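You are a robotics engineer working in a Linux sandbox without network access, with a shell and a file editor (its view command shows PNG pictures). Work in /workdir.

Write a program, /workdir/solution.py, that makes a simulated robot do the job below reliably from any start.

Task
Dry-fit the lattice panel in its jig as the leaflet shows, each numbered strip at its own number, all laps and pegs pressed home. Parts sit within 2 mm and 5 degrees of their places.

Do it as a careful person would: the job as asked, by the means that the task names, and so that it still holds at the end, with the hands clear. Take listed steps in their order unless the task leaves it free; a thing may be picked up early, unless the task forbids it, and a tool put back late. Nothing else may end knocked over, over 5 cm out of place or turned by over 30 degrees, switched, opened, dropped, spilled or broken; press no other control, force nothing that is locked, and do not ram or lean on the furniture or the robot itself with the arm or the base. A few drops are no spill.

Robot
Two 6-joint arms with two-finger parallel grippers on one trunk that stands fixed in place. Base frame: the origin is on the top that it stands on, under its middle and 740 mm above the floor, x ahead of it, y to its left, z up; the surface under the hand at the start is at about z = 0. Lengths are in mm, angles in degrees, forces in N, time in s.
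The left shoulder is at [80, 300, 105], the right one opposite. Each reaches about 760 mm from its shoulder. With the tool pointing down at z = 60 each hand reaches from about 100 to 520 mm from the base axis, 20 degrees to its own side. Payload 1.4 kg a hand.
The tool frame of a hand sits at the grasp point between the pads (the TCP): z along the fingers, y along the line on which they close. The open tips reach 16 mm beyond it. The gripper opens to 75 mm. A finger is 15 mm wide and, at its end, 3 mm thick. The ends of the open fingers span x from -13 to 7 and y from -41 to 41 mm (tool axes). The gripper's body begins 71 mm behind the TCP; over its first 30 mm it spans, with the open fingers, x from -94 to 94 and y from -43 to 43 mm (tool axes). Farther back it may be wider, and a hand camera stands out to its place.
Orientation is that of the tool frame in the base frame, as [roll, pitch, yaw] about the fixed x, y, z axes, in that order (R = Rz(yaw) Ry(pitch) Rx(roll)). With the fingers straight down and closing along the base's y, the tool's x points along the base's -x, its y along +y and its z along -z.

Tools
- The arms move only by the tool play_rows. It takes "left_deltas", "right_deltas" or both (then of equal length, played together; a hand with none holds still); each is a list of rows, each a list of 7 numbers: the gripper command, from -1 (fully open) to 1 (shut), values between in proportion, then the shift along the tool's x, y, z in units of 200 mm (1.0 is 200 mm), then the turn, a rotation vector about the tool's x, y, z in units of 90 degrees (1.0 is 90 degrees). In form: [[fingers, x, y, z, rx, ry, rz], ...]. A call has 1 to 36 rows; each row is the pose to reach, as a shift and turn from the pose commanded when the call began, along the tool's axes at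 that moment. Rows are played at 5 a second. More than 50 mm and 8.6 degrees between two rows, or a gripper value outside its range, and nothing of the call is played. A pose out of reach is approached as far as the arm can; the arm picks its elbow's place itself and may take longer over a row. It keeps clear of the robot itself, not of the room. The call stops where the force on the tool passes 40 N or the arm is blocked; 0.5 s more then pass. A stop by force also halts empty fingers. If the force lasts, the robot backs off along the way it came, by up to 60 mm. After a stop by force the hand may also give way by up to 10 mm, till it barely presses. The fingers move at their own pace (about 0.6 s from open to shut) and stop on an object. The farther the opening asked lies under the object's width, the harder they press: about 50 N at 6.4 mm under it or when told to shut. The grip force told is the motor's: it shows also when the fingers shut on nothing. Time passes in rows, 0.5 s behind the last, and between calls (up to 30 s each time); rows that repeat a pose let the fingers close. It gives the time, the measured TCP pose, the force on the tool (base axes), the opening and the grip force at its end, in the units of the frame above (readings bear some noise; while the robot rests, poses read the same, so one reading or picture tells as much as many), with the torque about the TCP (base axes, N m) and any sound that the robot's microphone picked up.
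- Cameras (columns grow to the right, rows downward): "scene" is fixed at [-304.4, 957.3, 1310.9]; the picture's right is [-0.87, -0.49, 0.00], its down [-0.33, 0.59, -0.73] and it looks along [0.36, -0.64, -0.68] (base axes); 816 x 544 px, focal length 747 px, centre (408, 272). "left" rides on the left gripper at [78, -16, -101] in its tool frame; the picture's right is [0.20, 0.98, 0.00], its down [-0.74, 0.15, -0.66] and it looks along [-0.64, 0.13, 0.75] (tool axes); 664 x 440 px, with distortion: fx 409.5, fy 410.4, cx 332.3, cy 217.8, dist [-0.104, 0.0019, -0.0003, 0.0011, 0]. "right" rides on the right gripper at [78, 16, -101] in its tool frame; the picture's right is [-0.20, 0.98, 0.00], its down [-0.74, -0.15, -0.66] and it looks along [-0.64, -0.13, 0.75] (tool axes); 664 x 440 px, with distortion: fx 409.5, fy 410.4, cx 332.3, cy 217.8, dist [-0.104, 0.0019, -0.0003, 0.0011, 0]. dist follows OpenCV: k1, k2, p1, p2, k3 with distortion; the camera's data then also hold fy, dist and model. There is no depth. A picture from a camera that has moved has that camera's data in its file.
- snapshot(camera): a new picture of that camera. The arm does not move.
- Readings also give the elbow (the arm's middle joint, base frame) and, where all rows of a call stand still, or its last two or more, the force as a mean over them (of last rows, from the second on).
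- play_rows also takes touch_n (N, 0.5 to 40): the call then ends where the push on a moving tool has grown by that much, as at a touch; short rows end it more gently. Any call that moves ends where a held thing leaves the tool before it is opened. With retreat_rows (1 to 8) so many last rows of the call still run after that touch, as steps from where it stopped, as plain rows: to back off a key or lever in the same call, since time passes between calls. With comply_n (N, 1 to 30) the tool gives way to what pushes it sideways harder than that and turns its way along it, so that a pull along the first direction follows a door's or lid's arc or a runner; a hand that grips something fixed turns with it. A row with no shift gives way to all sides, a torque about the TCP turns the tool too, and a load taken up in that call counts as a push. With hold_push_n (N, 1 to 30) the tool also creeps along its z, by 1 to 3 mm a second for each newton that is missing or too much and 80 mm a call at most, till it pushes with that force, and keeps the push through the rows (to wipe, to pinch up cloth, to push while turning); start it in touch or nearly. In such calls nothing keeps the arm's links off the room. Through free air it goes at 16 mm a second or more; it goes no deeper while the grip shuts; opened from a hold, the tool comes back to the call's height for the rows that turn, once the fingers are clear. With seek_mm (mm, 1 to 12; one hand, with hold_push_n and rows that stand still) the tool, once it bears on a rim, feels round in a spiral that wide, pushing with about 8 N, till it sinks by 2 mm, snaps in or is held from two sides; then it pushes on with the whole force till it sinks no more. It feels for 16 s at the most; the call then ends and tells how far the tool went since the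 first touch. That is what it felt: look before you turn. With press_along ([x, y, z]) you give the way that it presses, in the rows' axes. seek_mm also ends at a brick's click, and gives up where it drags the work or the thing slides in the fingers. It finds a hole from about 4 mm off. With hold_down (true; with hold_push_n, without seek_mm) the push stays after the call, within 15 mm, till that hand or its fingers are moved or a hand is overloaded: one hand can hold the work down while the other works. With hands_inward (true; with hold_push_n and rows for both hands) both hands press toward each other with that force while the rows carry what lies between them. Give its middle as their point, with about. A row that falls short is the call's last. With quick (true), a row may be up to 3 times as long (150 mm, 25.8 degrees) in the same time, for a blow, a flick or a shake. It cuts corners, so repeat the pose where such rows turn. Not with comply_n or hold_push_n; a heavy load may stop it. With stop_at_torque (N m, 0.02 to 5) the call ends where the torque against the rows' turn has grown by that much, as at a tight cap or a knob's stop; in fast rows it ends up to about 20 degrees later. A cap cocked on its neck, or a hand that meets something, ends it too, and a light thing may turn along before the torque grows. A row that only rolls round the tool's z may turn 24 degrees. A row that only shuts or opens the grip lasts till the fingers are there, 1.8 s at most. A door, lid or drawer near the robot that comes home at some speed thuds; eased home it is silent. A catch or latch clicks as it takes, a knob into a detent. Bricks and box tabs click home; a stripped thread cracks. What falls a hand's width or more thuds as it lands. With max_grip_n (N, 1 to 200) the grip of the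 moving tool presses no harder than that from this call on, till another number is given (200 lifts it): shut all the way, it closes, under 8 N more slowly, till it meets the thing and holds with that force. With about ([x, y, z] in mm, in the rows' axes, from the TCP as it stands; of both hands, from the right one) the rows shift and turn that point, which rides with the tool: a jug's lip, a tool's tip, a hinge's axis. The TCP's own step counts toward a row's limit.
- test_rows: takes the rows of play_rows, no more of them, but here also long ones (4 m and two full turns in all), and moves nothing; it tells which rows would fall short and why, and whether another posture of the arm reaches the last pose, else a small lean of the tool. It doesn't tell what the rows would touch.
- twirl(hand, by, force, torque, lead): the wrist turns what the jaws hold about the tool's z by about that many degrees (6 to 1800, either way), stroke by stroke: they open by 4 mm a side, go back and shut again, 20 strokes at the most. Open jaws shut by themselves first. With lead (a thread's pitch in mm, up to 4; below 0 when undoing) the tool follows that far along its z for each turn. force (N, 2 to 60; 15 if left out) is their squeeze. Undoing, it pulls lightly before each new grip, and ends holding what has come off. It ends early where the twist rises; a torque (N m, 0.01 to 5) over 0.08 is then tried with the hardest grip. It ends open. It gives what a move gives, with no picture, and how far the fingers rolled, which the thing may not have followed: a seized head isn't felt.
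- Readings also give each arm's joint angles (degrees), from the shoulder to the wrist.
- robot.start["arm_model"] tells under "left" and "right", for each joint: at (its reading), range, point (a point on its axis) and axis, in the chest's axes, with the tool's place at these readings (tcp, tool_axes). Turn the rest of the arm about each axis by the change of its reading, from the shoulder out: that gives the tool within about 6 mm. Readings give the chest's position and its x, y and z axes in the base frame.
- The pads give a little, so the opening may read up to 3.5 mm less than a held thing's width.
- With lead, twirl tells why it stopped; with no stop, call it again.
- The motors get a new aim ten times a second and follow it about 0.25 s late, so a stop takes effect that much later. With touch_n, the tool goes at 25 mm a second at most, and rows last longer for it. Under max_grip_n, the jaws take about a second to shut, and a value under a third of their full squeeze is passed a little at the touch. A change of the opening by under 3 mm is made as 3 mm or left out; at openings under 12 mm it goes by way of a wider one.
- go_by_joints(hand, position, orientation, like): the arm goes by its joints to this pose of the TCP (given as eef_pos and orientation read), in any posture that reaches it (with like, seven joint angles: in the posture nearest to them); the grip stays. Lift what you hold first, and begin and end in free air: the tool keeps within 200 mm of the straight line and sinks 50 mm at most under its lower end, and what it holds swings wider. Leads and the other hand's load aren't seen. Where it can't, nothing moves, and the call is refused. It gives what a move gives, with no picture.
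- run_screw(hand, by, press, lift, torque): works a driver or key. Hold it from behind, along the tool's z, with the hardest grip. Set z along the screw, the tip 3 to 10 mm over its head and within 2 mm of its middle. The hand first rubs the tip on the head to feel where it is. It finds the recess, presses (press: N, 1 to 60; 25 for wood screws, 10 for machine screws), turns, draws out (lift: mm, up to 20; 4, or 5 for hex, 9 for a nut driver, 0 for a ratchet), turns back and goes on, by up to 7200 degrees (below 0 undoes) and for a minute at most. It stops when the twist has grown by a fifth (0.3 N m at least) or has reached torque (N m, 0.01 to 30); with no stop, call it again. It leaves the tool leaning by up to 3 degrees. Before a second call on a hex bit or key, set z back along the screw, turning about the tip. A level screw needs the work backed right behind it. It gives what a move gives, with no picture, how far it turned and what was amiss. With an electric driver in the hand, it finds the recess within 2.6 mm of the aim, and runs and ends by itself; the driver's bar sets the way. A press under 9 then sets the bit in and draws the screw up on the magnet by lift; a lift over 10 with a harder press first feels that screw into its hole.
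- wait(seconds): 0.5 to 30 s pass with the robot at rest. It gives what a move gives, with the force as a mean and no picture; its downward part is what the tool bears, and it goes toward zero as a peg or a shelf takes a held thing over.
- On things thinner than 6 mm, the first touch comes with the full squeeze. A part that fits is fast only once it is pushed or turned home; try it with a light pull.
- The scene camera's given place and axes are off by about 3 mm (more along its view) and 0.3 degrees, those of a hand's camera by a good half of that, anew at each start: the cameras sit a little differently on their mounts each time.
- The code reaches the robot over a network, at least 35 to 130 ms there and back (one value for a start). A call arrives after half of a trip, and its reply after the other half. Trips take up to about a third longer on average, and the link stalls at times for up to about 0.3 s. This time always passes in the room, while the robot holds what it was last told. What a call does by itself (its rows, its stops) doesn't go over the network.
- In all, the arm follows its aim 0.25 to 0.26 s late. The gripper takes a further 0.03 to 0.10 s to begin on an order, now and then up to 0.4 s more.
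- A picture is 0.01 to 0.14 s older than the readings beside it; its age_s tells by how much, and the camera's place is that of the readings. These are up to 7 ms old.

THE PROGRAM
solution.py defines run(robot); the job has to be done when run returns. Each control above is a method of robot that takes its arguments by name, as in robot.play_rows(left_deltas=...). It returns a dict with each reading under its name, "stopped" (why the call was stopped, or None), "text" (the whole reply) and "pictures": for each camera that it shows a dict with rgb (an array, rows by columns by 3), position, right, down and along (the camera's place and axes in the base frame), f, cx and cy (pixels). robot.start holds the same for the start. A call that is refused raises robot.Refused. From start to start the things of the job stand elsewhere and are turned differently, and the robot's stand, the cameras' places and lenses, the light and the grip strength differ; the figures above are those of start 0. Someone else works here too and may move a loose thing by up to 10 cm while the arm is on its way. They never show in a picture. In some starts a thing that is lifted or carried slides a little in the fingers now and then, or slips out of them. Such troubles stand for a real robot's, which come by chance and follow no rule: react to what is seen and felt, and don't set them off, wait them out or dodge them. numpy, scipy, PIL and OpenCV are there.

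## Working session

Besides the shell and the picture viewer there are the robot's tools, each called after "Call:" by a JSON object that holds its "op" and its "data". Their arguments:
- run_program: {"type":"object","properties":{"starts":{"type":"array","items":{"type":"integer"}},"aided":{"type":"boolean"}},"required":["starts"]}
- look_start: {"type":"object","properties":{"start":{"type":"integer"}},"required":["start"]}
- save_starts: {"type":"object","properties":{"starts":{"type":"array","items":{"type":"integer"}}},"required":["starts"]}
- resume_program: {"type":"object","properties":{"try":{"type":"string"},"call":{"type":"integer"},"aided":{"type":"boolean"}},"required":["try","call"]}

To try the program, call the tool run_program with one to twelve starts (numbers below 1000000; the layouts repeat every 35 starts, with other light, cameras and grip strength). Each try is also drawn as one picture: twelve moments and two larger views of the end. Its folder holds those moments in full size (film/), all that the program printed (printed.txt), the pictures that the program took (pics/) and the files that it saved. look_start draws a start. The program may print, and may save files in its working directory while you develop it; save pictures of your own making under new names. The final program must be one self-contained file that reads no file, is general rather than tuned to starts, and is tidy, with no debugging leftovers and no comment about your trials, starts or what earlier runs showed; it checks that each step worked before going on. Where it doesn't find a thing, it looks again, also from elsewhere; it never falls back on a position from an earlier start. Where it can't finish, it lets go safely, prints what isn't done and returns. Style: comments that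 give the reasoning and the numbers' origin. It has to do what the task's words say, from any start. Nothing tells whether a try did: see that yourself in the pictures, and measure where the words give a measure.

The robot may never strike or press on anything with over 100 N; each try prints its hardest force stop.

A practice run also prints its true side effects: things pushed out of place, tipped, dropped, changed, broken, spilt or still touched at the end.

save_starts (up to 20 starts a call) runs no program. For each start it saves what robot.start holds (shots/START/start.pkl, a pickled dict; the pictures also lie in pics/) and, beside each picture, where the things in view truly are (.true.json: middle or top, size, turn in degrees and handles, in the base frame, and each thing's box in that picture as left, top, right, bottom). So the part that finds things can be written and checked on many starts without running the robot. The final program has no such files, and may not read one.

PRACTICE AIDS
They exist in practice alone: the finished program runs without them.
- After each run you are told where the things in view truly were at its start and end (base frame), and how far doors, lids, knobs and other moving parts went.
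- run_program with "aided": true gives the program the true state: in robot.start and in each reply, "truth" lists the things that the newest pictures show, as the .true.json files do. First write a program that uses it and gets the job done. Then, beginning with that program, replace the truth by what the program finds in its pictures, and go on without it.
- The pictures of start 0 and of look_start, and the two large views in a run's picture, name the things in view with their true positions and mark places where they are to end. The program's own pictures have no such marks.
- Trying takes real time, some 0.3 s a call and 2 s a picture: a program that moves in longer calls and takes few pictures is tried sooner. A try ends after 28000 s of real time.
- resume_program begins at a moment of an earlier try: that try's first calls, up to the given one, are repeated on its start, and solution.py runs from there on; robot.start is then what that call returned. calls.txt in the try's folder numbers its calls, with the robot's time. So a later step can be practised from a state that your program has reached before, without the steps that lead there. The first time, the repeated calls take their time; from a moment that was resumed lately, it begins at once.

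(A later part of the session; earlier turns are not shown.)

```bash
cd /workdir && cat src/h_handling.py
```

```text
# ------------------------------------------------------------------------------------------------
# Taking parts up and putting them down
# ------------------------------------------------------------------------------------------------

GRASPS = {kind: grasps(kind) for kind in STANCES}
REGRASP = 5  # costs as much as a grasp that leans by 45 degrees or is 90 mm off the middle
WAITING = 80  # how far back a hand stands from a part that the other one holds


class Handler(Workshop):
    """Takes parts from one pose to another, by way of others where no one grasp will do."""

    def ways_to_hold(self, arm, part, T, held, turned=True):
        """For each grasp (a tool pose on the part) with the part at T: cost, tool pose, opening.

        turned: whether a grasp may be turned in the ways that leave the part alike.
        """
        kind = part.kind
        tools = T @ kind.alike[:None if turned else 1, None] @ held
        costs, q = strain(arm, tools)
        openings, usable = np.zeros(costs.shape), np.isfinite(costs)
        if usable.any():
            space = self.space(arm, part)
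            # The fingertips go down to 1.5 mm over rack or fence; the room beside them and around
            # the arm shows in the gap that is left a little higher up.
            way = np.vstack([arm.solve(up(tools[usable], height)) for height in (0, 6, HOVER)])
            widths = kind.width + np.array([9, 14, 20])
            low, higher, above = np.stack([space.clearance(way, width).reshape(3, -1)
                                           for width in widths], 1)
            tight = (21 / higher.clip(.1, 7) - 3 + 60 / above.clip(4, 15) - 4 + [[2], [.6], [0]]
                     + np.where((low > .5) & (above > 2), 0, np.inf))
            costs[usable] += tight.min(0)
            openings[usable] = widths[tight.argmin(0)]
            frames = links(q[usable])
            pushing = q[usable] + torques(frames, frames[5][:, :3, 3], (0, 0, -kind.firm)) \
                / arm.STIFFNESS
            costs[usable] += (6 - arm.allowance(pushing, kind.width)).clip(0) / 2
        best = costs.argmin(0), np.arange(len(held))
        return costs[best], tools[best], openings[best]

    def grasp_costs(self, part, T):
        """By arm and grasp."""
        held, costs = GRASPS[part.kind]
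        return np.array([self.ways_to_hold(arm, part, T, held)[0] + costs / 2 for arm in self.arms])

    def feet(self):
        return [capsule(*apply(arm.calibration.root, [(0, 0, -105), (0, 0, 0)]), 50)
                for arm in self.arms]

    def stopovers(self, part):
        """Poses in which a part can be left standing, to be taken anew."""
        kind = part.kind
        count = 6000
        places = apply(self.base, RANDOM.uniform((0, -500, 0), (500, 500, 0), (count, 3)))
        spots = shift(*places.T[:2]) @ turn(Z, 15 * RANDOM.integers(24, size=count))
        xs = np.linspace(-1, 1, 21) * (kind.length / 2 + 10)
        ys = np.array([-1, 1, -1, 0, 1]) * (kind.width / 2 + np.array([9, 9, 3, 0, 3]))
        points = apply(spots, list(itertools.product(xs, ys, [0])))
        x0, x1, y0, y1 = BENCH_AREA
        keep = ((points[..., :2] > (x0 + 20, y0)) & (points[..., :2] < (x1, y1))).all((1, 2))
        spots, points = spots[keep], points[keep]
        # Only the bench, the fixture and the fitted frame are firm enough to stand on.
        firm = FIXTURE + [each.thing for each in self.parts
                          if each.fitted and each.kind in (STILE, RAIL) and kind is not PEG]
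        heights = heights_of(firm, points).reshape(-1, len(xs), len(ys))
        tops = heights.max((1, 2))
        borne = (heights[:, :, 2:] > tops[:, None, None] - .3).all(2)
        keep = np.all([borne[:, (side * xs > .15 * kind.length) & (side * xs < .3 * kind.length)]
                       .any(1) for side in (-1, 1)], 0)
        spots, points = up(spots, tops)[keep], points[keep] + tops[keep, None, None] * (0, 0, 1)
        blocks = [(T @ frame, half, radius) for shape, T in self.things(part)
                  if not any(shape is each for each, _ in firm)
                  for frame, half, radius in shape.blocks]
        room = Space(None, blocks + self.body() + self.feet()).distance(points.reshape(-1, 3))
        return spots[room.reshape(len(spots), -1).min(1) > 8][:250]

    def plan(self, part, goal):
        """The best next move for a part: cost, arm, grasp, and the goal or a stopover."""
        def best(costs):
            arm, grasp = np.unravel_index(costs.argmin(), costs.shape)
            return costs.min(), self.arms[arm], grasp

        start, end = self.grasp_costs(part, part.pose), self.grasp_costs(part, goal)
        start += RANDOM.uniform(0, 2 * self.setbacks, start.shape)  # so as not to fail alike again
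        options = [(*best(start + end), goal)]
        if options[0][0] > start.min() + end.min() + REGRASP:
            spots = self.stopovers(part)
            held, costs = GRASPS[part.kind]
            tools = spots.reshape(-1, 1, 1, 4, 4) @ part.kind.alike[:, None] @ held
            rough = np.stack([strain(arm, tools)[0].min(1) + costs / 2 for arm in self.arms], 1)
            rough = (rough + start).min((1, 2)) + (rough + end).min((1, 2))
            for k in np.argsort(rough)[:40]:
                if rough[k] + REGRASP < min(option[0] for option in options):
                    there = self.grasp_costs(part, spots[k])
                    cost, arm, grasp = best(start + there)
                    options.append((cost + (there + end).min() + REGRASP, arm, grasp, spots[k]))
        return min(options, key=lambda option: option[0])

    def hover(self, part, arm, held, opening):
        """Goes over a tool pose on a part, and has a last look at the part from there."""
        name = part.kind.name
        self.travel(arm, arm.solve(up(part.pose @ held, HOVER)), opening)
        before = part.pose  # dev
        view = self.look(arm)
        if not self.recheck(view, part):
            self.take_stock(view)
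            raise Trouble(f'the {name} is not where it was')
        trace('refit', untwist(inv(before) @ part.pose))
        return view

    @staticmethod
    def take_hold(arm, kind, T, held):
        """Shuts the fingers on a part at T; gives its pose in the tool, or None if they missed."""
        opening = arm.opening
        arm.grip(0)
        miss = untwist(inv(T @ held) @ arm.tool)
        trace('gripped', miss, arm.gap, arm.force)
        if arm.holds(kind):  # the pads centre the part and square it to themselves
            return inv(held @ twist(miss * (1, 0, 1, 0, 1, 0)))
        arm.grip(opening)
        return None

    def pick(self, part, arm, grasp):
        """Takes a part up, once a last look has shown it in place and with room beside it."""
        kind = part.kind
        _, (tool,), (opening,) = self.ways_to_hold(arm, part, part.pose, GRASPS[kind][0][[grasp]])
        held = inv(part.pose) @ tool
        view = self.hover(part, arm, held, opening)
        survey = Survey(view, self.things())
        if survey.coloured(STILE, survey.rim(survey.silhouette(kind, part.pose))) > .08:
            self.take_stock(view)
            raise Trouble(f'something lies beside the {kind.name}')
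        tool = part.pose @ held
        aim = arm.descend(tool, (24, 16, 7, 0))
        if arm.tool[2, 3] > tool[2, 3] + 2.5:  # at long reach, friction alone may hold it up so far
            arm.move(up(aim, -3))
        if arm.tool[2, 3] > tool[2, 3] + 3:
            raise Trouble(f'the fingers did not get down beside the {kind.name}')
        seat = self.take_hold(arm, kind, part.pose, held)
        if seat is None:
            self.lose(part)
            raise Trouble(f'the fingers did not close on the {kind.name}')
        arm.load, part.pose, part.fitted = (part, seat), None, False
        arm.move(up(tool, HOVER), step=5)
        self.look_in_hand(arm)

    def shoves(self, part):
        """Shifts, in a part's axes, that bring it into the open or nearer; the best first."""
        balls = part_balls(part.kind, shift(z=4))
        space, options = Space(None, self.blocks(part) + self.feet()), []
        headings = [0, 180] + [side * heading for side in (-1, 1) for heading in range(60, 121, 15)]
        for heading, length in itertools.product(headings, (30, 55, 80, 105)):
            way = length * turn(Z, heading)[:3, X]
            gaps = np.array([space.distance(apply(part.pose, balls[:, :3] + share * way))
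                             for share in np.linspace(0, 1, 9)]) - balls[:, 3]
            # It must not come closer to anything than it is, nor than 12 mm, as it may turn.
            if gaps.min() > min(gaps[0].min() - 1, 12):
                T = part.pose @ pose(way)
                away = min(norm((arm.calibration.root - T)[:2, 3]) for arm in self.arms)
                options.append((min(self.grasp_costs(part, T).min(), 30) + length / 30
                                + abs(away - 300) / 20 - min(gaps[-1].min(), 30) / 5, way))
        return [way for _, way in sorted(options, key=lambda option: option[0])]

    def plan_shove(self, part):
        """The arm, the tool pose beside the part and the shift for a shove; None if there is none.

        Shut fingers need room on one side only, and may lean any way, which adds reach.
        """
        kind, count = part.kind, 8000
        yaw, tilt, lean = (RANDOM.uniform(-span, span, count) for span in (180, 52, 38))
        hands, fingers = turn(Z, yaw) @ turn(X, tilt) @ DOWN @ turn(Y, lean), finger_balls(0)
        tips = apply(hands, list(itertools.product((-6, 5.5), (-2.7, 2.7), [TIP])))
        hands = pose((0, 0, 2) - tips[np.arange(count), tips[..., 2].argmin(1)]) @ hands
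        for way in self.shoves(part)[:8]:
            unit, options = way / norm(way), []
            rim = .5 / np.abs(unit[:2] / (kind.length, kind.width)).max()
            held = pose(-np.outer(rim + RANDOM.uniform(4, 34, count), unit)) @ hands
            gaps = Space(None, kind.shape.blocks).distance(np.vstack(apply(held, fingers[:, :3])))
            close = np.abs((gaps.reshape(count, -1) - fingers[:, 3]).min(1) - 5.5) < 2.5
            tools = part.pose @ pose(np.outer((0, .5, 1), way + 5 * unit))[:, None] @ held[close]
            for arm in self.arms:
                costs, q = strain(arm, tools)
                costs = costs.max(0) + (lean[close] / 20) ** 2 + (tilt[close] / 20) ** 2
                space = self.space(arm, part)
                options += itertools.islice(
                    ((costs[k], arm, held[close][k], way) for k in np.argsort(costs)[:60]
                     if np.isfinite(costs[k]) and space.clearance(q[:, k], 0).min() > 1), 1)
            if options:
                return min(options, key=lambda option: option[0])[1:]
        return None

    def shove(self, part):
        """Pushes a part that can't be grasped where it is; says whether there was a way to."""
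        plan = self.plan_shove(part)
        if plan:
            arm, held, way = plan
            trace('shove', untwist(part.pose), untwist(held), way)
            self.hover(part, arm, held, 0)
            held = inv(part.pose) @ arm.descend(part.pose @ held, (22, 10, 0))
            part.pose = part.pose @ pose(way)
            past = part.pose @ pose(5 * way / norm(way)) @ held
            self.lose(part)  # how far it turns isn't known, so it is looked for anew
            arm.move(past, step=4)
            arm.move(past @ inv(held) @ pose(-8 * way / norm(way)) @ held)
            arm.move(up(arm.planned, HOVER), step=6)
        return bool(plan)

    def plan_meeting(self, giver, taker):
        """Where in the air the other hand can take a toppled part by what should be its top.

        Gives the giver's posture, the taker's as it waits, and its tool pose on the part.
        """
        part, seat = giver.load
        kind, given, count = part.kind.upright, inv(seat @ part.kind.origin), 20000
        held, costs = GRASPS[kind]
        held = (kind.alike[:, None] @ held).reshape(-1, 4, 4)
        ours, theirs = hand_balls(giver.side, giver.gap), hand_balls(taker.side, kind.width + 15)
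        gaps = (norm(apply(held, theirs[:, :3])[:, :, None] - apply(given, ours[:, :3]), axis=3)
                - theirs[:, 3:] - ours[:, 3]).min((1, 2))
        costs = np.resize(costs, len(held)) + np.where(gaps > 2, 150 / gaps.clip(2, 45), np.inf)
        picks = RANDOM.choice(np.argsort(costs)[:20], count)
        spots = self.base @ pose(RANDOM.uniform((200, -120, 110), (400, 120, 260), (count, 3)),
                                 Rotation.from_quat(RANDOM.normal(size=(count, 4))).as_matrix())
        back = shift(z=(0, -WAITING))[:, None]
        ours, theirs = giver.solve(spots @ given @ back), taker.solve(spots @ held[picks] @ back)
        room = leeway(np.vstack([ours, theirs])).min(0)
        costs = costs[picks] + np.where(room > 6, 60 / room.clip(6), np.inf) + spots[:, 2, 3] / 50
        for k in np.argsort(costs)[:min(np.isfinite(costs).sum(), 200)]:
            space = self.space(giver, low=FENCE)
            if space.clearance(ours[:, k], 75, (part.kind, seat)).min() > 20 and \
                    self.space(taker, q=ours[0, k]).clearance(theirs[1:, k], 75)[0] > 12 and \
                    self.space(taker).clearance(theirs[:, k], 75).min() > 25:
                return ours[0, k], theirs[1, k], held[picks[k]]
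        raise Trouble(f'the {kind.name} can not be passed to the other hand as it is held')

    def hand_over(self, giver):
        """Rights a toppled part by passing it to the other hand, as no wrist turns far enough."""
        taker, (part, seat) = self.other(giver), giver.load
        kind = part.kind.upright
        offering, waiting, held = self.plan_meeting(giver, taker)
        self.travel(giver, offering)
        self.travel(taker, waiting, kind.width + 30, alone=False)
        giver.relax()  # which also tells whether the part is still there
        T = giver.tool @ seat @ part.kind.origin
        taker.move(T @ held, step=4)
        taken = self.take_hold(taker, kind, T, held)
        if taken is None:
            taker.move(taker.planned @ shift(z=-WAITING))
            raise Trouble(f'the other hand did not get hold of the {kind.name}')
        part.kind, giver.load, taker.load = kind, None, (part, taken)
        giver.grip(giver.gap + 20)
        giver.move(giver.planned @ shift(z=-WAITING))
        self.look_in_hand(taker)

    def look_in_hand(self, arm):
        """Looks past the held part, and measures how it sits in the fingers.

        It may be a little off along itself from the start; it may also have slid and swung.
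        """
        part, seat = arm.load
        view = self.look(arm)
        pinch = pose((0, 0, TIP - 4), seat[:3, :3])
        frame = view.camera @ inv(arm.calibration.mount) @ pinch
        shows = .01 if part.kind is LONG else 1  # from above, a long strip is the same all along
        still, slid = (Fit(view, view.hand[1:], view.hand[:1] + self.things(), frame,
                           variances(along * shows, .4, down, .2, swing, .25))
                       for along, down, swing in ((1.2, .25, .3), (2.5, 2.5, 3.5)))
        trace('in hand', still.x, still.share, still.count, '|', slid.x, slid.share, slid.count)
        fit = slid if slid.share > max(still.share + .1, .52) and norm(slid.x[:3]) < 6 else still
        if fit.share > .4:
            arm.load = part, pinch @ twist(fit.x) @ inv(pinch) @ seat

    def bring(self, arm, T):
        """Carries the held part over T; returns the pose, of those alike, that it is to get."""
        part, seat = arm.load
        (cost,), (tool,), _ = self.ways_to_hold(arm, part, up(T, 2.5), inv(seat)[None])
        tool = up(tool, -2.5)
        if np.isinf(cost):
            raise Trouble(f'the {part.kind.name} can not be brought there as it is held')
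        self.travel(arm, arm.solve(up(tool, HOVER)))
        self.look_in_hand(arm)
        return tool @ seat

    def set_down(self, arm, T):
        """Stands the held part on a level surface."""
        T = self.bring(arm, T)
        arm.move(up(arm.descend(T @ inv(arm.load[1]), (20, 11, 5)), -1), step=2)
        arm.exert(T, np.array([(0, 0, -2, 0)] * 2))
        trace('down', arm.offset(T), arm.force)
        if arm.offset(T)[Z] > 4:
            raise Trouble(f'something is in the way of the {arm.load[0].kind.name}')
        self.release(arm, T @ twist(arm.offset(T) * (1, 1, 0, 0, 0, 1)))

    def lay_down(self, arm):
        """The last resort: lowers the held part onto whatever is under it, and lets go."""
        part, seat = arm.load
        corners = apply(arm.tool @ seat, part.kind.shape.corners)
        gap = (corners[:, 2] - heights_of(self.things(), corners)).min()
        arm.move(up(arm.planned, -gap), step=4)
        self.release(arm, arm.tool @ seat)

    def release(self, arm, T):
        part, _ = arm.load
        arm.relax()
        arm.load, part.pose = None, T
        arm.grip(part.kind.width + 9)
        arm.move(up(arm.planned, HOVER), step=6)

    def withdraw(self, arm):
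        """Lifts a hand straight up, if it is down among the parts."""
        arm.relax()
        lowest = (arm.tool @ arm.load[1] if arm.load else arm.tool @ shift(z=TIP))[2, 3]
        if lowest < 56:  # the pegs reach up to 47
            arm.move(up(arm.planned, min(56 - lowest, HOVER + 2)), step=5)
```

```bash
cd /workdir && cat src/e_finding.py && cat dev/x9.py && cat tmp/tl.py && cat dev/final.sh
```

```text
# ------------------------------------------------------------------------------------------------
# Finding the jig and the parts in a picture
# ------------------------------------------------------------------------------------------------

RED = .18          # halfway between the redness of the parts and that of everything else
STOCK = [(kind.shape, slot) for kind, slots in SLOTS.items() for slot in slots]


def grown(mask, pixels):
    return cv2.dilate(mask.astype('u1'), np.ones((2 * pixels + 1,) * 2)) > 0


def find_jig(view):
    """The jig's pose in the base frame from a scene picture, or None."""
    cell, half = 5, 100  # a plan of the bench in cells of 5 mm, and the template's half size
    xs, ys = np.arange(-700, 1200, cell), np.arange(-1100, 1100, cell)
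    plan = np.stack(np.broadcast_arrays(xs[:, None], ys, FLOOR), -1)
    xy = view.project(plan)[0]
    seen = view.inside(xy)
    # Most of what lies before the robot is bare bench.
    before = seen & (np.abs(plan[..., 0] - 250) < 300) & (np.abs(plan[..., 1]) < 450)
    view.grey = np.median(view.sample(view.hue, xy)[before], 0)
    yellow = (view.sample(view.yellowness(), xy).clip(0, .35) * seen).astype('f4')
    cells = np.stack(np.meshgrid(*[np.arange(-half, half + 1)] * 2, indexing='ij'), -1)
    above = shift(z=1e5) @ turn(X, 180)
    material = cast(above, FIXTURE, cells.reshape(-1, 2) * (1, -1) * cell / 1e5)[1]
    template = np.select([material == PINE, material == PLY], [1, .45]).reshape(cells.shape[:2])
    template = (template - cv2.GaussianBlur(template, (0, 0), 6)).astype('f4')
    found = []
    for yaw in range(0, 360, 3):
        turned = cv2.warpAffine(template, cv2.getRotationMatrix2D((half, half), yaw, 1),
                                template.shape)
        _, score, _, (j, i) = cv2.minMaxLoc(cv2.matchTemplate(yellow, turned, cv2.TM_CCORR))
        found.append((score, xs[i + half], ys[j + half], yaw))
    _, x, y, yaw = max(found)
    jig = shift(x, y) @ turn(Z, yaw)
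    view.camera = inv(jig) @ view.told
    fit = Fit(view, FIXTURE, STOCK + [LEAFLET], pose(), variances(5, 5, 2, .2, .2, 1.5))
    if fit.share < .25:
        return None
    view.camera = inv(fit.move) @ view.camera
    return jig @ fit.move


def middle(kind, T):
    return T @ shift(z=kind.height / 2)


def tilted(T):
    return T[2, 2] < np.cos(np.radians(1))


class Survey:
    """A picture compared with the model at every second pixel."""

    STEP = 2

    def __init__(self, view, things):
        self.view, self.ground, self.things = view, things, things + view.hand
        self.rays = view.grid(self.STEP)
        depth, material, _, _ = cast(view.camera, self.things, self.rays.reshape(-1, 2))
        self.depth, self.material = (a.reshape(self.rays.shape[:2]) for a in (depth, material))
        self.points = apply(view.camera, np.dstack([self.rays * self.depth[..., None], self.depth]))
        self.area = (self.depth * self.STEP / view.f) ** 2  # of a pixel, in square mm
        x0, x1, y0, y1 = BENCH_AREA
        self.on_bench = ((self.points[..., :2] > (x0, y0))
                         & (self.points[..., :2] < (x1, y1))).all(-1)
        bare = self.on_bench & (self.material == BENCH)
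        if view.hand and bare.mean() > .04:
            view.grey = np.median(view.hue[::self.STEP, ::self.STEP][bare], 0)
        self.red = view.redness()[::self.STEP, ::self.STEP]
        # Where the colour tells nothing new: on known wood, the hand, the leaflet, in the dark.
        self.mute = grown(np.isin(self.material, (WOOD, DOWEL, BLACK, PAPER)), 1) \
            | (view.ycc[::self.STEP, ::self.STEP, 0] < 15)

    def evidence(self, pale=False):
        """1 for wood that the model doesn't explain, -2 where there plainly is none, else 0."""
        level = np.where(self.material == BENCH, .08, .115) if pale else RED
        return np.where(self.red > level, 1, -2).astype('f4') * ~self.mute

    def strays(self, pale=False):
        """Masks of the patches of unexplained wood, largest first."""
        wood = (self.evidence(pale) > 0) & self.on_bench
        # The white tallies and the dark notches would cut a strip into pieces.
        size = int(9 * self.view.f / np.median(self.depth) / self.STEP) * 2 + 1
        joined = cv2.morphologyEx(wood.astype('u1'), cv2.MORPH_CLOSE, np.ones((min(size, 9),) * 2))
        count, labels = cv2.connectedComponents(joined)
        areas = np.bincount(labels[wood], self.area[wood], count)
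        patches = [wood & (labels == k) for k in np.argsort(-areas) if k and areas[k] > 120]
        # Colours run into each other, so red wood has a pale fringe.
        return [patch for patch in patches if not pale or (self.red[patch] > .21).mean() < .15]

    def silhouette(self, kind, T):
        """The pixels at which a part in that pose would show."""
        depth, _, _, which = cast(self.view.camera, [(kind.shape, T)], self.rays.reshape(-1, 2))
        return ((which == 0) & (depth < self.depth.ravel() + 1)).reshape(self.depth.shape)

    def rim(self, silhouette):
        """The pixels around a silhouette at which no wood is expected."""
        return grown(silhouette, 5) & ~grown(silhouette, 2) & ~self.mute

    def coloured(self, kind, silhouette):
        """How much of a silhouette has the part's colour."""
        level, rim = RED, self.rim(silhouette)
        if kind.upright is PEG and rim.any():  # pale, but about 0.1 redder than what is around it
            level = np.median(self.red[rim]) + .05
        return (self.red[silhouette] > level).mean() if silhouette.any() else 0.

    def visible(self, points, border=6):
        """Which points are in view and not hidden, and their rows and columns."""
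        xy, depth = self.view.project(points)
        spots = (self.view.pixel(xy) / self.STEP).round().astype(int)[..., ::-1]
        index = tuple(np.moveaxis(spots.clip(0, np.array(self.depth.shape) - 1), -1, 0))
        return self.view.inside(xy, border) & (self.depth[index] > depth - 4), index

    def shows_well(self, kind, T):
        eye = self.view.camera[:3, 3] - middle(kind, T)[:3, 3]
        top = apply(T, [(x, 0, kind.height) for x in np.linspace(-.5, .5, 21) * kind.length])
        return self.visible(top)[0].mean() > .6 and norm(eye) < 420 and eye[2] > .45 * norm(eye)

    def match(self, kind, T, spread):
        """Fits a part near a pose: a score and the fitted pose, or None if it isn't there."""
        fit = Fit(self.view, [(kind.shape, T)], self.things, middle(kind, T), variances(*spread))
        T = fit.move @ T
        # Where few edges are found, the colour has to be all the clearer. A peg is round and as
        # bright as its block, so it may show no edges at all.
        share, colour = (.2, .65) if kind.upright is PEG else (.4, .95)
        if kind.upright is not PEG and (fit.count < 20 or fit.share < .7 * share):
            return None
        if self.coloured(kind, self.silhouette(kind, T)) < (.6 if fit.share > share else colour):
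            return None
        return (fit.share - .75 * share) * fit.count, T

    def directions(self, patch, z, evidence):
        """The three directions along which most of a patch's outline runs, seen from above."""
        outline = patch & grown(evidence < 0, 1)
        points = self.view.on_plane(self.rays[outline], z)
        across = apply(turn(Z, -np.arange(180)), points)[..., 1] / 2.5
        scores = np.array([(np.bincount((row - row.min(initial=0)).astype(int)) ** 2).sum()
                           for row in across])
        peaks = np.flatnonzero(scores == maximum_filter1d(scores, 13, mode='wrap'))
        return peaks[np.argsort(-scores[peaks])[:3]]

    def placements(self, kind, patch, frame, evidence):
        """Where along the axes of frame a part covers most of a patch, and little besides.

        If its ends don't show there are several such poses.
        """
        size = np.array([kind.length, kind.width])
        points = self.view.on_plane(self.rays[patch][::5], frame[2, 3] + kind.height / 2)
        points = apply(inv(frame), points)[:, :2]
        low = np.minimum(points.min(0), points.max(0) - size) - 10
        xs, ys = map(np.arange, low, np.maximum(points.max(0), points.min(0) + size) + 10, (2, 2))
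        plan = 0
        for z in (1, kind.height - 1):
            seen, index = self.visible(apply(frame, np.stack(
                np.broadcast_arrays(xs[:, None], ys, z), -1)), 0)
            plan = plan + evidence[index] * seen
        sums = cv2.matchTemplate(plan, np.ones((size / 2).round().astype(int), 'f4'), cv2.TM_CCORR)
        best = sums.max(1)
        rows = np.flatnonzero((best > best.max() - 3 * kind.width) & (best > 0))
        rows = rows[(rows - best.argmax()) % 6 == 0][:12]
        return [frame @ shift(*low + 2 * np.array([row, sums[row].argmax()]) + size / 2 - 1)
                for row in rows]

    def settled(self, kind, T):
        """The pose in which a part that shows at T would rest on what is under it."""
        xs = np.linspace(-.49, .49, 24) * kind.length
        under = list(itertools.product(xs, np.array([-.3, 0, .3]) * kind.width, [0]))
        eye = self.view.camera[:3, 3]
        for _ in range(2):
            heights = heights_of(self.ground, apply(T, under)).reshape(24, 3).max(1)
            # It lies on two points, one to either side of its middle.
            slopes = (heights[12:] - heights[:12, None]) / (xs[12:] - xs[:12, None])
            levels = heights[12:] - slopes * xs[12:]
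            ray = middle(kind, T)[:3, 3] - eye
            T = pose(ray * (levels.max() - T[2, 3]) / ray[2]) @ T
        return T @ turn(Y, -np.degrees(np.arctan(slopes.flat[levels.argmax()])))

    def ranked(self, guesses, spread, evidence):
        """Fits the guesses (kind, pose) that cover most wood; gives score, kind, pose of each."""
        covers = np.array([(evidence * self.area)[self.silhouette(*guess)].sum()
                           for guess in guesses])
        found = []
        for k in np.argsort(-covers)[:24]:
            kind, T = guesses[k]
            for flip in kind.flips if covers[k] > .6 * covers.max() else ():
                result = self.match(kind, T @ turn(Z, flip), spread)
                found += [(result[0], kind, result[1])] if result else []
        return found

    def explanations(self, patch, stances, pale):
        """The parts that a patch might be: score, kind and pose of each."""
        evidence, guesses = self.evidence(pale), []
        levels = np.unique(np.percentile(self.points[grown(patch, 6), 2], (20, 95)).round())
        for z in levels:
            for yaw in self.directions(patch, z + 8, evidence):
                frame = turn(Z, yaw) @ shift(z=z)
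                guesses += [(kind, self.settled(kind, T)) for kind in stances
                            for T in self.placements(kind, patch, frame, evidence)]
        # On the bench it lies level; on or beside something it may be tilted.
        return self.ranked(guesses, (4, 3, .5, .3, .3, 1.5), evidence) + (
            self.ranked(guesses, (4, 3, 2.5, 8, 1.5, 1.5), evidence) if len(levels) > 1 else [])


def tally_scores(view, T, others):
    """How well 1 to 7 white bars fit the top of a cross strip; None if it doesn't show well."""
    along = np.arange(-14, 14.1, .25)
    points = apply(T, np.stack(np.broadcast_arrays(along, [[-1.5], [0], [1.5]], CROSS.height), -1))
    xy, depth = view.project(points)
    hidden = cast(view.camera, others, xy.reshape(-1, 2))[0] < depth.ravel() - 1
    pixels = norm(view.pixel(xy[1, -1]) - view.pixel(xy[1, 0])) / 28  # per mm along the strip
    steep = view.camera[2, 3] - points[1, 56, 2] > .5 * norm(view.camera[:3, 3] - points[1, 56])
    if hidden.any() or not view.inside(xy).all() or pixels * TALLY < 4 or not steep:
        return None
    profile = view.sample(view.rgb, xy)[..., 2].mean(0)  # white stands out most in blue
    scores = []
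    for number in NUMBER_Y:
        bars = TALLY * (np.arange(number) - (number - 1) / 2)
        # The strip may be a millimetre off along itself; two would turn a bar into a gap.
        trials = [np.exp(-(along[:, None] - bars - slip) ** 2 / (2 * .8 ** 2)).sum(1)
                  for slip in np.arange(-1, 1.1, .25)]
        scores.append(max(np.corrcoef(profile, trial)[0, 1] for trial in trials))
    return np.array(scores)


def from_above(sights):
    """How well wood shows along these directions to the camera, from 0 to 1."""
    return ((sights[..., 2] - .4) / .4).clip(0, 1)


class Gauge:
    """Gathers from several pictures how a fitted part sits, as a twist from its place T."""

    merit = staticmethod(from_above)

    def __init__(self, kind, T):
        half = kind.length / 2
        self.kind, self.T, self.prior = kind, T, variances(.4, .4, 3, .3, 170 / half, .15)
        self.points = apply(T, [(x * half, 0, kind.height) for x in (-.9, 0, .9)])
        # How a twist lifts the two ends, which is all that matters of it.
        self.ends = self.levers = np.array([(0, 0, 1, 0, np.radians(x), 0) for x in (half, -half)])
        self.information, self.pull = np.zeros((6, 6)), np.zeros(6)

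    def covariance(self):
        return np.linalg.inv(self.information + np.linalg.inv(self.prior))

    def doubt(self):
        return np.sqrt(np.trace(self.levers @ self.covariance() @ self.levers.T))

    def add(self, view, others):
        fit = Fit(view, [(self.kind.shape, self.T)], others, self.T, self.prior)
        if fit.share > .45 and fit.count >= 12:
            self.information += fit.information
            self.pull += (fit.information + np.linalg.inv(self.prior)) @ fit.x

    def result(self):
        return self.covariance() @ self.pull


class PegGauge(Gauge):
    """The same for a peg, which may also lean in its hole. That is told to about a degree.

    Its round sides may be brighter or darker than what is behind them, so any step counts.
    """

    # Where each point of the outline is sought: so far aside, and so far up as the camera sees it.
    SOUGHT = np.arange(-5, 5, .2), np.arange(-5, 15, .2)

    def __init__(self, kind, T):
        super().__init__(kind, T)
        self.pivot = T[:3, 3] + (0, 0, 8)  # it leans about the hole's middle
        self.prior, self.levers = variances(.4, .4, 8, 3, 3, .01), np.diag([0, 0, 1, .6, .6, 0])
        self.sides, self.looks = np.zeros((0, 3)), []

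    def merit(self, sights):
        """Best from 40 degrees up, and at right angles to the earlier looks."""
        alike = 1 - (sights @ self.sides.T) ** 2 / (1.001 - sights[..., 2:] ** 2)
        return np.exp(-((sights[..., 2] - .64) / .25) ** 2) * (1 - .8 * alike.max(-1, initial=0))

    def add(self, view, others):
        sight = view.camera[:3, 3] - self.points[1]
        distance, sight = norm(sight), sight / norm(sight)
        side = np.cross((0, 0, 1), sight) / norm(sight[:2])
        axes = np.array([side, np.cross(sight, side)])
        # Both sides, as far as they show clear of the hole's dark rim, and the top, whose edge is
        # rounded by 1.5 mm.
        zs = np.arange(24, 8 + 3 * sight[2] / norm(sight[:2]), -2)
        angles = np.radians(np.r_[0 * zs, 15:180:15, 0 * zs + 180])
        across = np.c_[np.cos(angles), np.sin(angles)] @ axes
        points = np.c_[2.5 * across[:, :2] / norm(across[:, :2], axis=1, keepdims=True),
                       np.r_[zs, np.full(11, 25.5), zs]] + 1.5 * across
        xy, depth = view.project(self.pivot + points)
        if distance > 330 or len(zs) < 4 or not view.inside(xy, 8).all() \
                or (cast(view.camera, others, xy)[0] < depth).any():
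            return
        spots = self.pivot + points[:, None] + list(itertools.product(*self.SOUGHT)) @ axes
        soft, pixel = cv2.GaussianBlur(view.ycc, (0, 0), .6), distance / view.f

        def change(ways):
            a, b = (view.sample(soft, view.project(spots + t * ways[:, None])[0])
                    for t in (-pixel, pixel))
            return norm((a - b) * (1, 1.5, 1.5), axis=2) / (a + b + 20)[..., 0]

        steps = (change(across) - change(np.cross(across, sight))).clip(0)
        slopes = [np.c_[way, np.radians(np.cross(points, way))]
                  for way in np.broadcast_arrays(across, *axes)]
        self.looks.append((steps / (steps + .08), slopes[1:]))  # so that faint steps count too
        self.sides = np.vstack([self.sides, side])
        self.information += slopes[0].T @ slopes[0] / (1.2 * pixel) ** 2

    def result(self):
        """Draws twists, each time closer around those that lay most of the outline on steps."""
        best = np.zeros((200, 6))
        for scale in (1, .2, .1, .05, .02):
            twists = best.repeat(100, 0)
            twists += scale * RANDOM.multivariate_normal(np.zeros(6), self.prior, len(twists))
            scores = -.5 * (twists ** 2 / self.prior.diagonal()).sum(1)
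            for steps, slopes in self.looks:
                aside, upward = (np.searchsorted(ticks[:-1] + .1, twists @ J.T)
                                 for ticks, J in zip(self.SOUGHT, slopes))
                scores += steps[np.arange(len(steps)), aside * len(self.SOUGHT[1]) + upward].sum(1)
            best = twists[np.argsort(-scores)[:20]]
        return best.mean(0)

# aided: logs the true tilt of fitted parts (the program itself doesn't use it)
TRUTHS=[]
_look2=Workshop.look
def look2(self,arm):
    v=_look2(self,arm)
    TRUTHS.append((self.robot.n,self.robot.truth))
    return v
Workshop.look=look2
_run=run
def run(robot):
    def job(w):
        Builder.build(w)
        for T in CORNERS:
            try: w.look_at(apply(T,[(0,0,20),(0,0,35)]),distances=(150,200))
            except Trouble: pass
    _run(robot,job)
    pickle.dump(TRUTHS,open('truths.pkl','wb'))
import pickle,glob,sys,numpy as np
JIG=pickle.load(open('/workdir/tmp/jig.pkl','rb'))
for d in sorted(glob.glob('/workdir/runs/%s_*'%sys.argv[1]),key=lambda d:int(d.split('start')[1])):
    s=int(d.split('start')[1]); T=pickle.load(open(d+'/truths.pkl','rb')); c=np.array(JIG[s%35][:2],float)
    H={}
    for n,tr in T:
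        if not tr: continue
        if isinstance(tr,dict): tr=sum((v for v in tr.values() if isinstance(v,list)),[])
        for t in tr:
            if t.get('name')=='corner peg' and t['centre'][2]<33:
                p=np.array(t['centre'][:2])-c
                if abs(abs(p[0])-67)<5 and abs(abs(p[1])-157)<5:
                    k=('F' if p[0]>0 else 'N')+('L' if p[1]>0 else 'R'); e=(t['tilt'],int(p[0]-np.sign(p[0])*67),int(p[1]-np.sign(p[1])*157))
                    h=H.setdefault(k,[])
                    if not h or h[-1][1]!=e: h.append((n,e))
    print(s)
    for k in sorted(H): print('  ',k,' '.join('%d:%s(%d,%d)'%(n,*e) for n,e in H[k]))
#!/bin/bash
# builds the final solution.py (dev hooks stripped); optional arg = output path
cd /workdir; out=${1:-solution.py}
cat src/[a-z]_*.py | grep -Ev '^\s*(trace|note|checkpoint)\(|# dev$' | python3 -c "
import sys,re
s=sys.stdin.read(); s=re.sub(r'\n{4,}','\n\n\n',s).rstrip()+'\n'; open('$out','w').write(s)"
python3 -m py_compile $out && rm -rf __pycache__ tmp/__pycache__
awk 'length>100{print FILENAME": "FNR": "length}' $out; wc -l $out
```

```bash
cd /workdir && cat src/g_workshop.py
```

```text
# ------------------------------------------------------------------------------------------------
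# What is known about the bench, and how the arms look at it
# ------------------------------------------------------------------------------------------------

class Part:
    """One piece of the kit, and what is known about it."""

    def __init__(self, kind):
        self.kind = kind            # as it stands or lies now
        self.pose = None            # on the bench, in a rack or in the jig; None if held or lost
        self.fitted = False
        self.tallies = np.zeros(7)  # summed evidence for the numbers 1 to 7

    @property
    def thing(self):
        return self.kind.shape, self.pose

    @property
    def loose(self):
        return self.pose is not None and not self.fitted

    @property
    def number(self):
        """The number on a cross strip, once it has been read beyond doubt."""
        second, best = np.sort(self.tallies)[-2:]
        return int(self.tallies.argmax()) + 1 if best > .8 and best - second > .05 else None


class Workshop:
    """Keeps track of the parts, and moves the arms about to look at them."""

    CELL = 12

    def __init__(self, robot):
        self.robot = robot
        self.arms = [Arm(robot, side) for side in SIDES]
        self.parts = [Part(kind) for kind in KINDS for _ in range(kind.count)]
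        self.base = None   # the base frame's pose in the world
        self.views = {}    # each camera's last picture
        self.setbacks = 0  # since the last part went in
        self.astray = []   # the kinds of which a part has gone astray, and so may have toppled
        self.unseen = list(STOCK)  # slots that are taken to be full until they have been seen
        # How much each cell of the bench is worth a look, and how often it has had one in vain.
        x0, x1, y0, y1 = BENCH_AREA
        cells = np.array(list(itertools.product(range(x0 + 20, x1 - 20, self.CELL),
                                                range(y0 + 20, y1 - 20, self.CELL), [12])))
        self.cells = cells[heights_of([LEAFLET], cells) < 1]
        self.interest = np.ones(len(self.cells))
        self.puzzled = np.zeros(len(self.cells))

    # ---- the model ----

    def things(self, without=None):
        return FIXTURE + [LEAFLET] + [part.thing for part in self.parts
                                      if part.pose is not None and part is not without]

    def body(self):
        """The robot's mast, and the plates that the arms are screwed to."""
        blocks = [capsule((0, 0, 0), (0, 0, 32), 49), capsule((0, 0, 32), (0, 0, 85), 35),
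                  capsule((0, 0, 90), (-155, 0, 550), 25),
                  capsule((-155, 0, 550), (-110, 0, 690), 80)]
        blocks += [block((24, 96), (y - 100, y + 100), (0, 1)) for y in (-300, 300)]
        return [(self.base @ frame, half, radius) for frame, half, radius in blocks]

    def blocks(self, without=None):
        """Obstacles other than the arms."""
        return self.body() + [(T @ frame, half, radius)
                              for shape, T in self.things(without) + [ROOM]
                              for frame, half, radius in shape.blocks]

    def taken(self, T):
        return any(part.pose is not None and norm(part.pose[:3, 3] - T[:3, 3]) < 12
                   for part in self.parts)

    def other(self, arm):
        return self.arms[1 - self.arms.index(arm)]

    def space(self, arm, without=None, q=None, low=0):
        """The obstacles for an arm, with the other one parked or in the posture q."""
        other = self.other(arm)
        q = self.parking(other) if q is None else q
        frames = [other.calibration.root @ T for T in links(other.calibration.true_joints(q))]
        balls = {0: [(0, 0, -90, 40), (0, 0, -45, 40), (20, 0, 0, 42)], **LINK_BALLS,
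                 5: hand_balls(other.side, other.opening)[-22:]}
        # The robot refuses to bring one arm much closer than 25 mm to the other.
        limbs = [(frames[k] @ pose(ball[:3]), np.zeros(3), ball[3] + 25)
                 for k in balls for ball in balls[k]]
        limbs.append((frames[5] @ shift(-10, 0, -10), np.array([16, 45, 26]), 15))
        if other.load:
            part, seat = other.load
            limbs += [(frames[5] @ seat @ T, half, 5) for T, half, _ in part.kind.shape.blocks]
        floor = block((-2000, 2000), (-2000, 2000), (-200, low))
        return Space(arm, self.blocks(without) + limbs + [floor])

    def missing(self, kind=None):
        held = [arm.load[0] for arm in self.arms if arm.load]
        return [part for part in self.parts
                if part.pose is None and part not in held and kind in (None, part.kind)]

    def wonder(self, points, radius, worth):
        """Makes the cells near some points worth a look."""
        points = points[::len(points) // 200 + 1]
        near = norm(self.cells[:, None, :2] - points[:, :2], axis=2).min(1) < radius
        self.interest[near] = np.maximum(self.interest[near], worth * .4 ** self.puzzled[near])
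        return near

    def lose(self, part):
        """A part isn't where it was; someone may have moved it by up to 10 cm."""
        self.wonder(apply(part.pose, part.kind.shape.corners), 110, 30)
        part.__init__(part.kind.upright)
        self.astray.append(part.kind)

    # ---- moving about ----

    @staticmethod
    def parking(arm):
        return PARKED * (SIDES[arm.side], 1, 1, 1, 1, 1.)

    def travel(self, arm, goal, opening=None, alone=True):
        """Takes an arm to a posture, keeping clear of everything; the other arm parks first."""
        other = self.other(arm)
        if alone and np.abs(other.plan - self.parking(other)).max() > 1:
            self.travel(other, self.parking(other), alone=False)
        if arm.adrift:
            arm.anchor()
        opening = arm.opening if opening is None or arm.load else opening
        load = arm.load and (arm.load[0].kind, arm.load[1])
        width = arm.gap if load else max(opening, arm.opening)
        # Until an arm is calibrated, its fingertips may be 25 mm from where they are read.
        margins = (16, 9) if len(arm.calibration.sightings) > 1 else (45, 30)
        space = self.space(arm, q=other.q, low=FENCE + 2)  # a part may have been put anywhere
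        way = next(filter(None, (space.route(goal, width, load, m) for m in margins)), None)
        if way is None:
            raise Trouble(f'no free way for the {arm.side} arm')
        arm.opening = opening
        arm.sweep(way)
        arm.anchor()  # over many calls, the commanded pose can creep away by millimetres

    def look_at(self, points, arms=None, distances=(230, 330), variety=0., merit=from_above):
        """Takes a picture from where a free hand sees the points best."""
        options = []
        for arm in arms or [arm for arm in self.arms if not arm.load]:
            q, worth = viewpoints(arm, self.views[arm.side], points, distances, 12, merit)
            worth *= 1 - np.abs(q - arm.plan).max(1, initial=0) / 1500
            for seen, *_ in arm.calibration.sightings[-5:]:
                worth *= 1 - variety * np.exp(-(norm(q - seen, axis=1) / 70) ** 2)
            best = np.argsort(-worth)[:60]
            margin = 25 if len(arm.calibration.sightings) > 1 else 55
            if len(best):
                free = self.space(arm).clearance(q[best], 12) > margin
                options += [(worth[k], arm, q[k]) for k in best[free][:3]]
        for _, arm, q in sorted(options, key=lambda option: -option[0]):
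            try:
                self.travel(arm, q, 12)
            except Trouble:
                continue
            return self.look(arm)
        raise Trouble('no place to look from')

    # ---- looking ----

    def look(self, arm):
        """A picture from a hand. Whatever shows of the jig in it also calibrates that arm."""
        view = View(self.robot.snapshot(camera=arm.side)['pictures'][arm.side])
        view.grey, self.views[arm.side] = self.views[arm.side].grey, view
        calibration = arm.calibration
        arm.q = joints(inv(arm.root) @ view.told @ inv(MOUNTS[arm.side]))
        hand = [(gripper_shape(arm.gap), pose())]
        if arm.load:
            hand.append((arm.load[0].kind.shape, arm.load[1]))

        def aim(camera):
            view.camera = camera
            view.hand = [(shape, camera @ inv(calibration.mount) @ T) for shape, T in hand]

        camera, doubt = calibration.expect(arm.q, arm.heading)
        aim(camera)
        known = [part for part in self.parts if part.pose is not None]
        landmarks = FIXTURE + [part.thing for part in known if part.fitted]
        others = [LEAFLET] + [part.thing for part in known if not part.fitted] + view.hand
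        if len(calibration.sightings) < 2:
            others += STOCK
        else:
            doubt = 4 * doubt
        fit = Fit(view, landmarks, others, camera, doubt)
        view.anchored = fit.share > .45 and fit.count > (50 if calibration.sightings else 200)
        if view.anchored:
            aim(camera @ inv(twist(fit.x)))
            calibration.learn(arm.q, arm.heading, view.camera, fit.information)
        return view

    def recheck(self, view, part):
        """Measures a part anew. If it isn't about where it was, it is lost; says which."""
        survey, kind = Survey(view, self.things(part)), part.kind
        along = .02 if kind is LONG else 2  # from close above, a long strip is the same all along
        spread = (along, 2, 2, 4, 1, 1) if tilted(part.pose) else (along, 2, 1, .2, .2, 1)
        found = survey.match(kind, part.pose, spread)
        # Notches repeat, so a part that has been moved along itself still fits quite well.
        guesses = [(kind, part.pose @ shift(k * PITCH)) for k in range(-3, 4)
                   if kind.length > 4 * PITCH]
        if found is None or any(
                score > 1.05 * found[0] + 6 and kind.apart(T, found[1]) > 20
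                for score, _, T in survey.ranked(guesses, spread, survey.evidence())):
            self.lose(part)
            return False
        part.pose = found[1]
        return True

    def identify(self, survey, patch, pale):
        """Enters the part that a patch of wood is, if that is clear; says whether it was."""
        stances = [kind for kind in STANCES if (kind.upright is PEG) == pale
                   and (kind in KINDS or kind.upright in self.astray)]
        # Toppled or tilted, a part has to fit better to be believed.
        found = [(score * (1 - .1 * (kind not in KINDS) - .1 * tilted(T)), kind, T)
                 for score, kind, T in survey.explanations(patch, stances, pale)]
        score, kind, T = max(found, key=lambda each: each[0], default=(0, None, None))
        if score < (5 if pale else 20):
            return False
        rivals = [(other, U) for each, other, U in found if each > .92 * score - (2 if pale else 4)
                  and (other is not kind or kind.apart(T, U) > 12)]
        if rivals or not survey.shows_well(kind, T):
            for other, U in rivals + [(kind, T)]:
                self.wonder(apply(U, other.shape.corners), 20, 100)
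            return False
        for part in self.parts if not self.missing(kind.upright) else []:
            if part.kind.upright is kind.upright and part.loose \
                    and norm(part.pose[:3, 3] - T[:3, 3]) < 120:
                self.lose(part)  # it may be the one that was moved here
        for part in self.missing(kind.upright)[:1]:
            slots = [slot for slot in SLOTS.get(kind, []) if kind.apart(slot, T) < 6]
            part.kind, part.pose = kind, (slots + [T])[0]
            return True
        return False

    def take_stock(self, view):
        """Updates all that is known about the loose parts from a hand's picture."""
        def surveyed():
            return Survey(view, self.things() + self.unseen)

        survey = surveyed()
        around = grown(np.any([p for p in survey.strays() if survey.area[p].sum() > 400], 0)
                       & survey.on_bench, 3)
        for part in self.parts:
            if part.loose and survey.shows_well(part.kind, part.pose):
                silhouette = survey.silhouette(part.kind, part.pose)
                if survey.coloured(part.kind, silhouette) < .3:
                    self.lose(part)
                elif (silhouette & around).any() and part.kind in (STILE, RAIL):
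                    self.recheck(view, part)
        for kind, slots in SLOTS.items():
            spread = (.3 if kind is PEG else 1.2, .4, .4, .3, .3, .3)
            for slot in slots:
                if self.missing(kind) and not self.taken(slot) and survey.shows_well(kind, slot):
                    unseen = [thing for thing in self.unseen if thing[1] is not slot]
                    closer = Survey(view, self.things() + unseen)
                    if closer.match(kind, slot, spread):
                        self.missing(kind)[0].pose, self.unseen = slot, unseen
                    elif closer.coloured(kind, closer.silhouette(kind, slot)) < .3:
                        self.unseen = unseen
        # Pegs are pale, and are only sought outside their block once it has been seen.
        survey, strays = surveyed(), []
        presumed = sum(shape is PEG.shape for shape, _ in self.unseen)
        for pale in (False, True)[:1 + (len(self.missing(PEG)) > presumed)]:
            while any(self.identify(survey, patch, pale) for patch in survey.strays(pale)[:4]):
                survey = surveyed()
            strays += survey.strays(pale)
        for part in self.parts:
            if part.kind is CROSS and part.loose:
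                self.read_number(view, part)

        xy, depth = view.project(self.cells)
        seen = view.inside(xy, 15) & (depth < 500) & (view.camera[2, 3] > .45 * depth)
        seen[seen] = cast(view.camera, view.hand + [LEAFLET], xy[seen])[0] > depth[seen] - 5
        self.interest[seen] *= .02
        for patch in strays:
            self.puzzled[self.wonder(view.on_plane(survey.rays[patch], 12), 45, 100)] += 1

    def read_number(self, view, part):
        scores = tally_scores(view, part.pose, self.things(part) + view.hand)
        if scores is not None and scores.max() > part.tallies.max():
            part.tallies = scores

    def read_numbers(self):
        """Looks closer at the cross strips whose numbers are in doubt."""
        strips = [part for part in self.parts if part.kind is CROSS and part.pose is not None]
        for _ in range(10):
            numbers = [part.number for part in strips]
            doubtful = [part for part in strips if not part.fitted
                        and (part.number is None or numbers.count(part.number) > 1)]
            if not doubtful:
                return
            for part in doubtful:
                part.tallies = np.zeros(7)
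            bars = [(x, 0, CROSS.height) for x in (-16, 0, 16)]
            points = np.vstack([apply(part.pose, bars) for part in doubtful])
            self.take_stock(self.look_at(points, distances=(150, 230), variety=.5))
            strips = [part for part in strips if part.pose is not None]

    def scan_scene(self):
        """Notes where the scene camera, too coarse to tell parts apart, shows unexplained wood."""
        view = View(self.robot.snapshot(camera='scene')['pictures']['scene'])
        view.camera, view.grey = self.views['scene'].camera, self.views['scene'].grey
        survey = Survey(view, self.things())
        for patch in survey.strays():
            self.wonder(view.on_plane(survey.rays[patch], 9), 25, 100)

    def search(self, wanted):
        """Looks about until the wanted parts are found, or it seems no use."""
        for attempt in range(36):
            kinds = [part.kind for part in wanted if part.pose is None]
            if not kinds:
                return
            if attempt % 12 == 6:
                self.scan_scene()
            if attempt == 18:
                self.astray, self.unseen = self.astray + kinds, []
            slots = [slot[:3, 3] for kind in kinds for slot in SLOTS.get(kind, [])
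                     if not self.taken(slot)]
            if slots and attempt % 6 == 3:
                points = np.array(slots) + (0, 0, 20)
            else:
                self.interest = np.maximum(self.interest, .01)
                chosen = RANDOM.choice(len(self.cells), 400, p=self.interest / self.interest.sum())
                points = self.cells[chosen]
                self.interest[chosen] *= .7  # some can't be seen from anywhere
            try:
                self.take_stock(self.look_at(points, variety=.4))
            except Trouble:
                continue

    def begin(self):
        """Finds the jig, and calibrates both arms on it."""
        self.views = {name: View(picture) for name, picture in self.robot.start['pictures'].items()}
        jig = find_jig(self.views['scene'])
        for arm in self.arms:  # up and back, which is safe wherever things stand
            arm.anchor()
            arm.sweep([raised(arm.plan, 80), self.parking(arm)])
        for swing in (0, 40, -40):  # the left arm may stand between the scene camera and the jig
            if swing:
                self.arms[0].sweep([PARKED + (swing, 0, 0, 0, 0, 0.)])
            view = View(self.robot.snapshot(camera='scene')['pictures']['scene'])
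            found = find_jig(view)
            if found is not None:
                jig, self.views['scene'] = found, view
                break
        if jig is None:
            raise Trouble('the jig was not found')
        self.base = inv(jig)
        for arm in self.arms:
            arm.calibration = Calibration(self.base @ arm.root, MOUNTS[arm.side])
        self.scan_scene()
        self.wonder(np.array(PEG_SLOTS)[:, :3, 3], 25, 200)  # too pale to show in that picture
        for arm in self.arms:
            # The jig's half and the racks on this arm's side, from five different directions.
            ys = (-190, 50) if arm.side == 'right' else (50, 420)
            points = np.array(list(itertools.product(np.linspace(-110, 170, 8),
                                                     np.linspace(*ys, 8), [FENCE])))
            for _ in range(12):
                view = self.look_at(points, arms=[arm], distances=(200, 330), variety=.9)
                if len(arm.calibration.sightings) > 2:
                    self.take_stock(view)
                if len(arm.calibration.sightings) == 5:
                    break
            else:
                raise Trouble(f'the {arm.side} camera does not make out the jig')
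        # The arms now know better than the scene camera where the robot stands.
        misses = [(arm.calibration.root - self.base @ arm.root)[:3, 3] for arm in self.arms]
        self.base = pose(np.mean(misses, 0) * (1, 1, 0)) @ self.base
```

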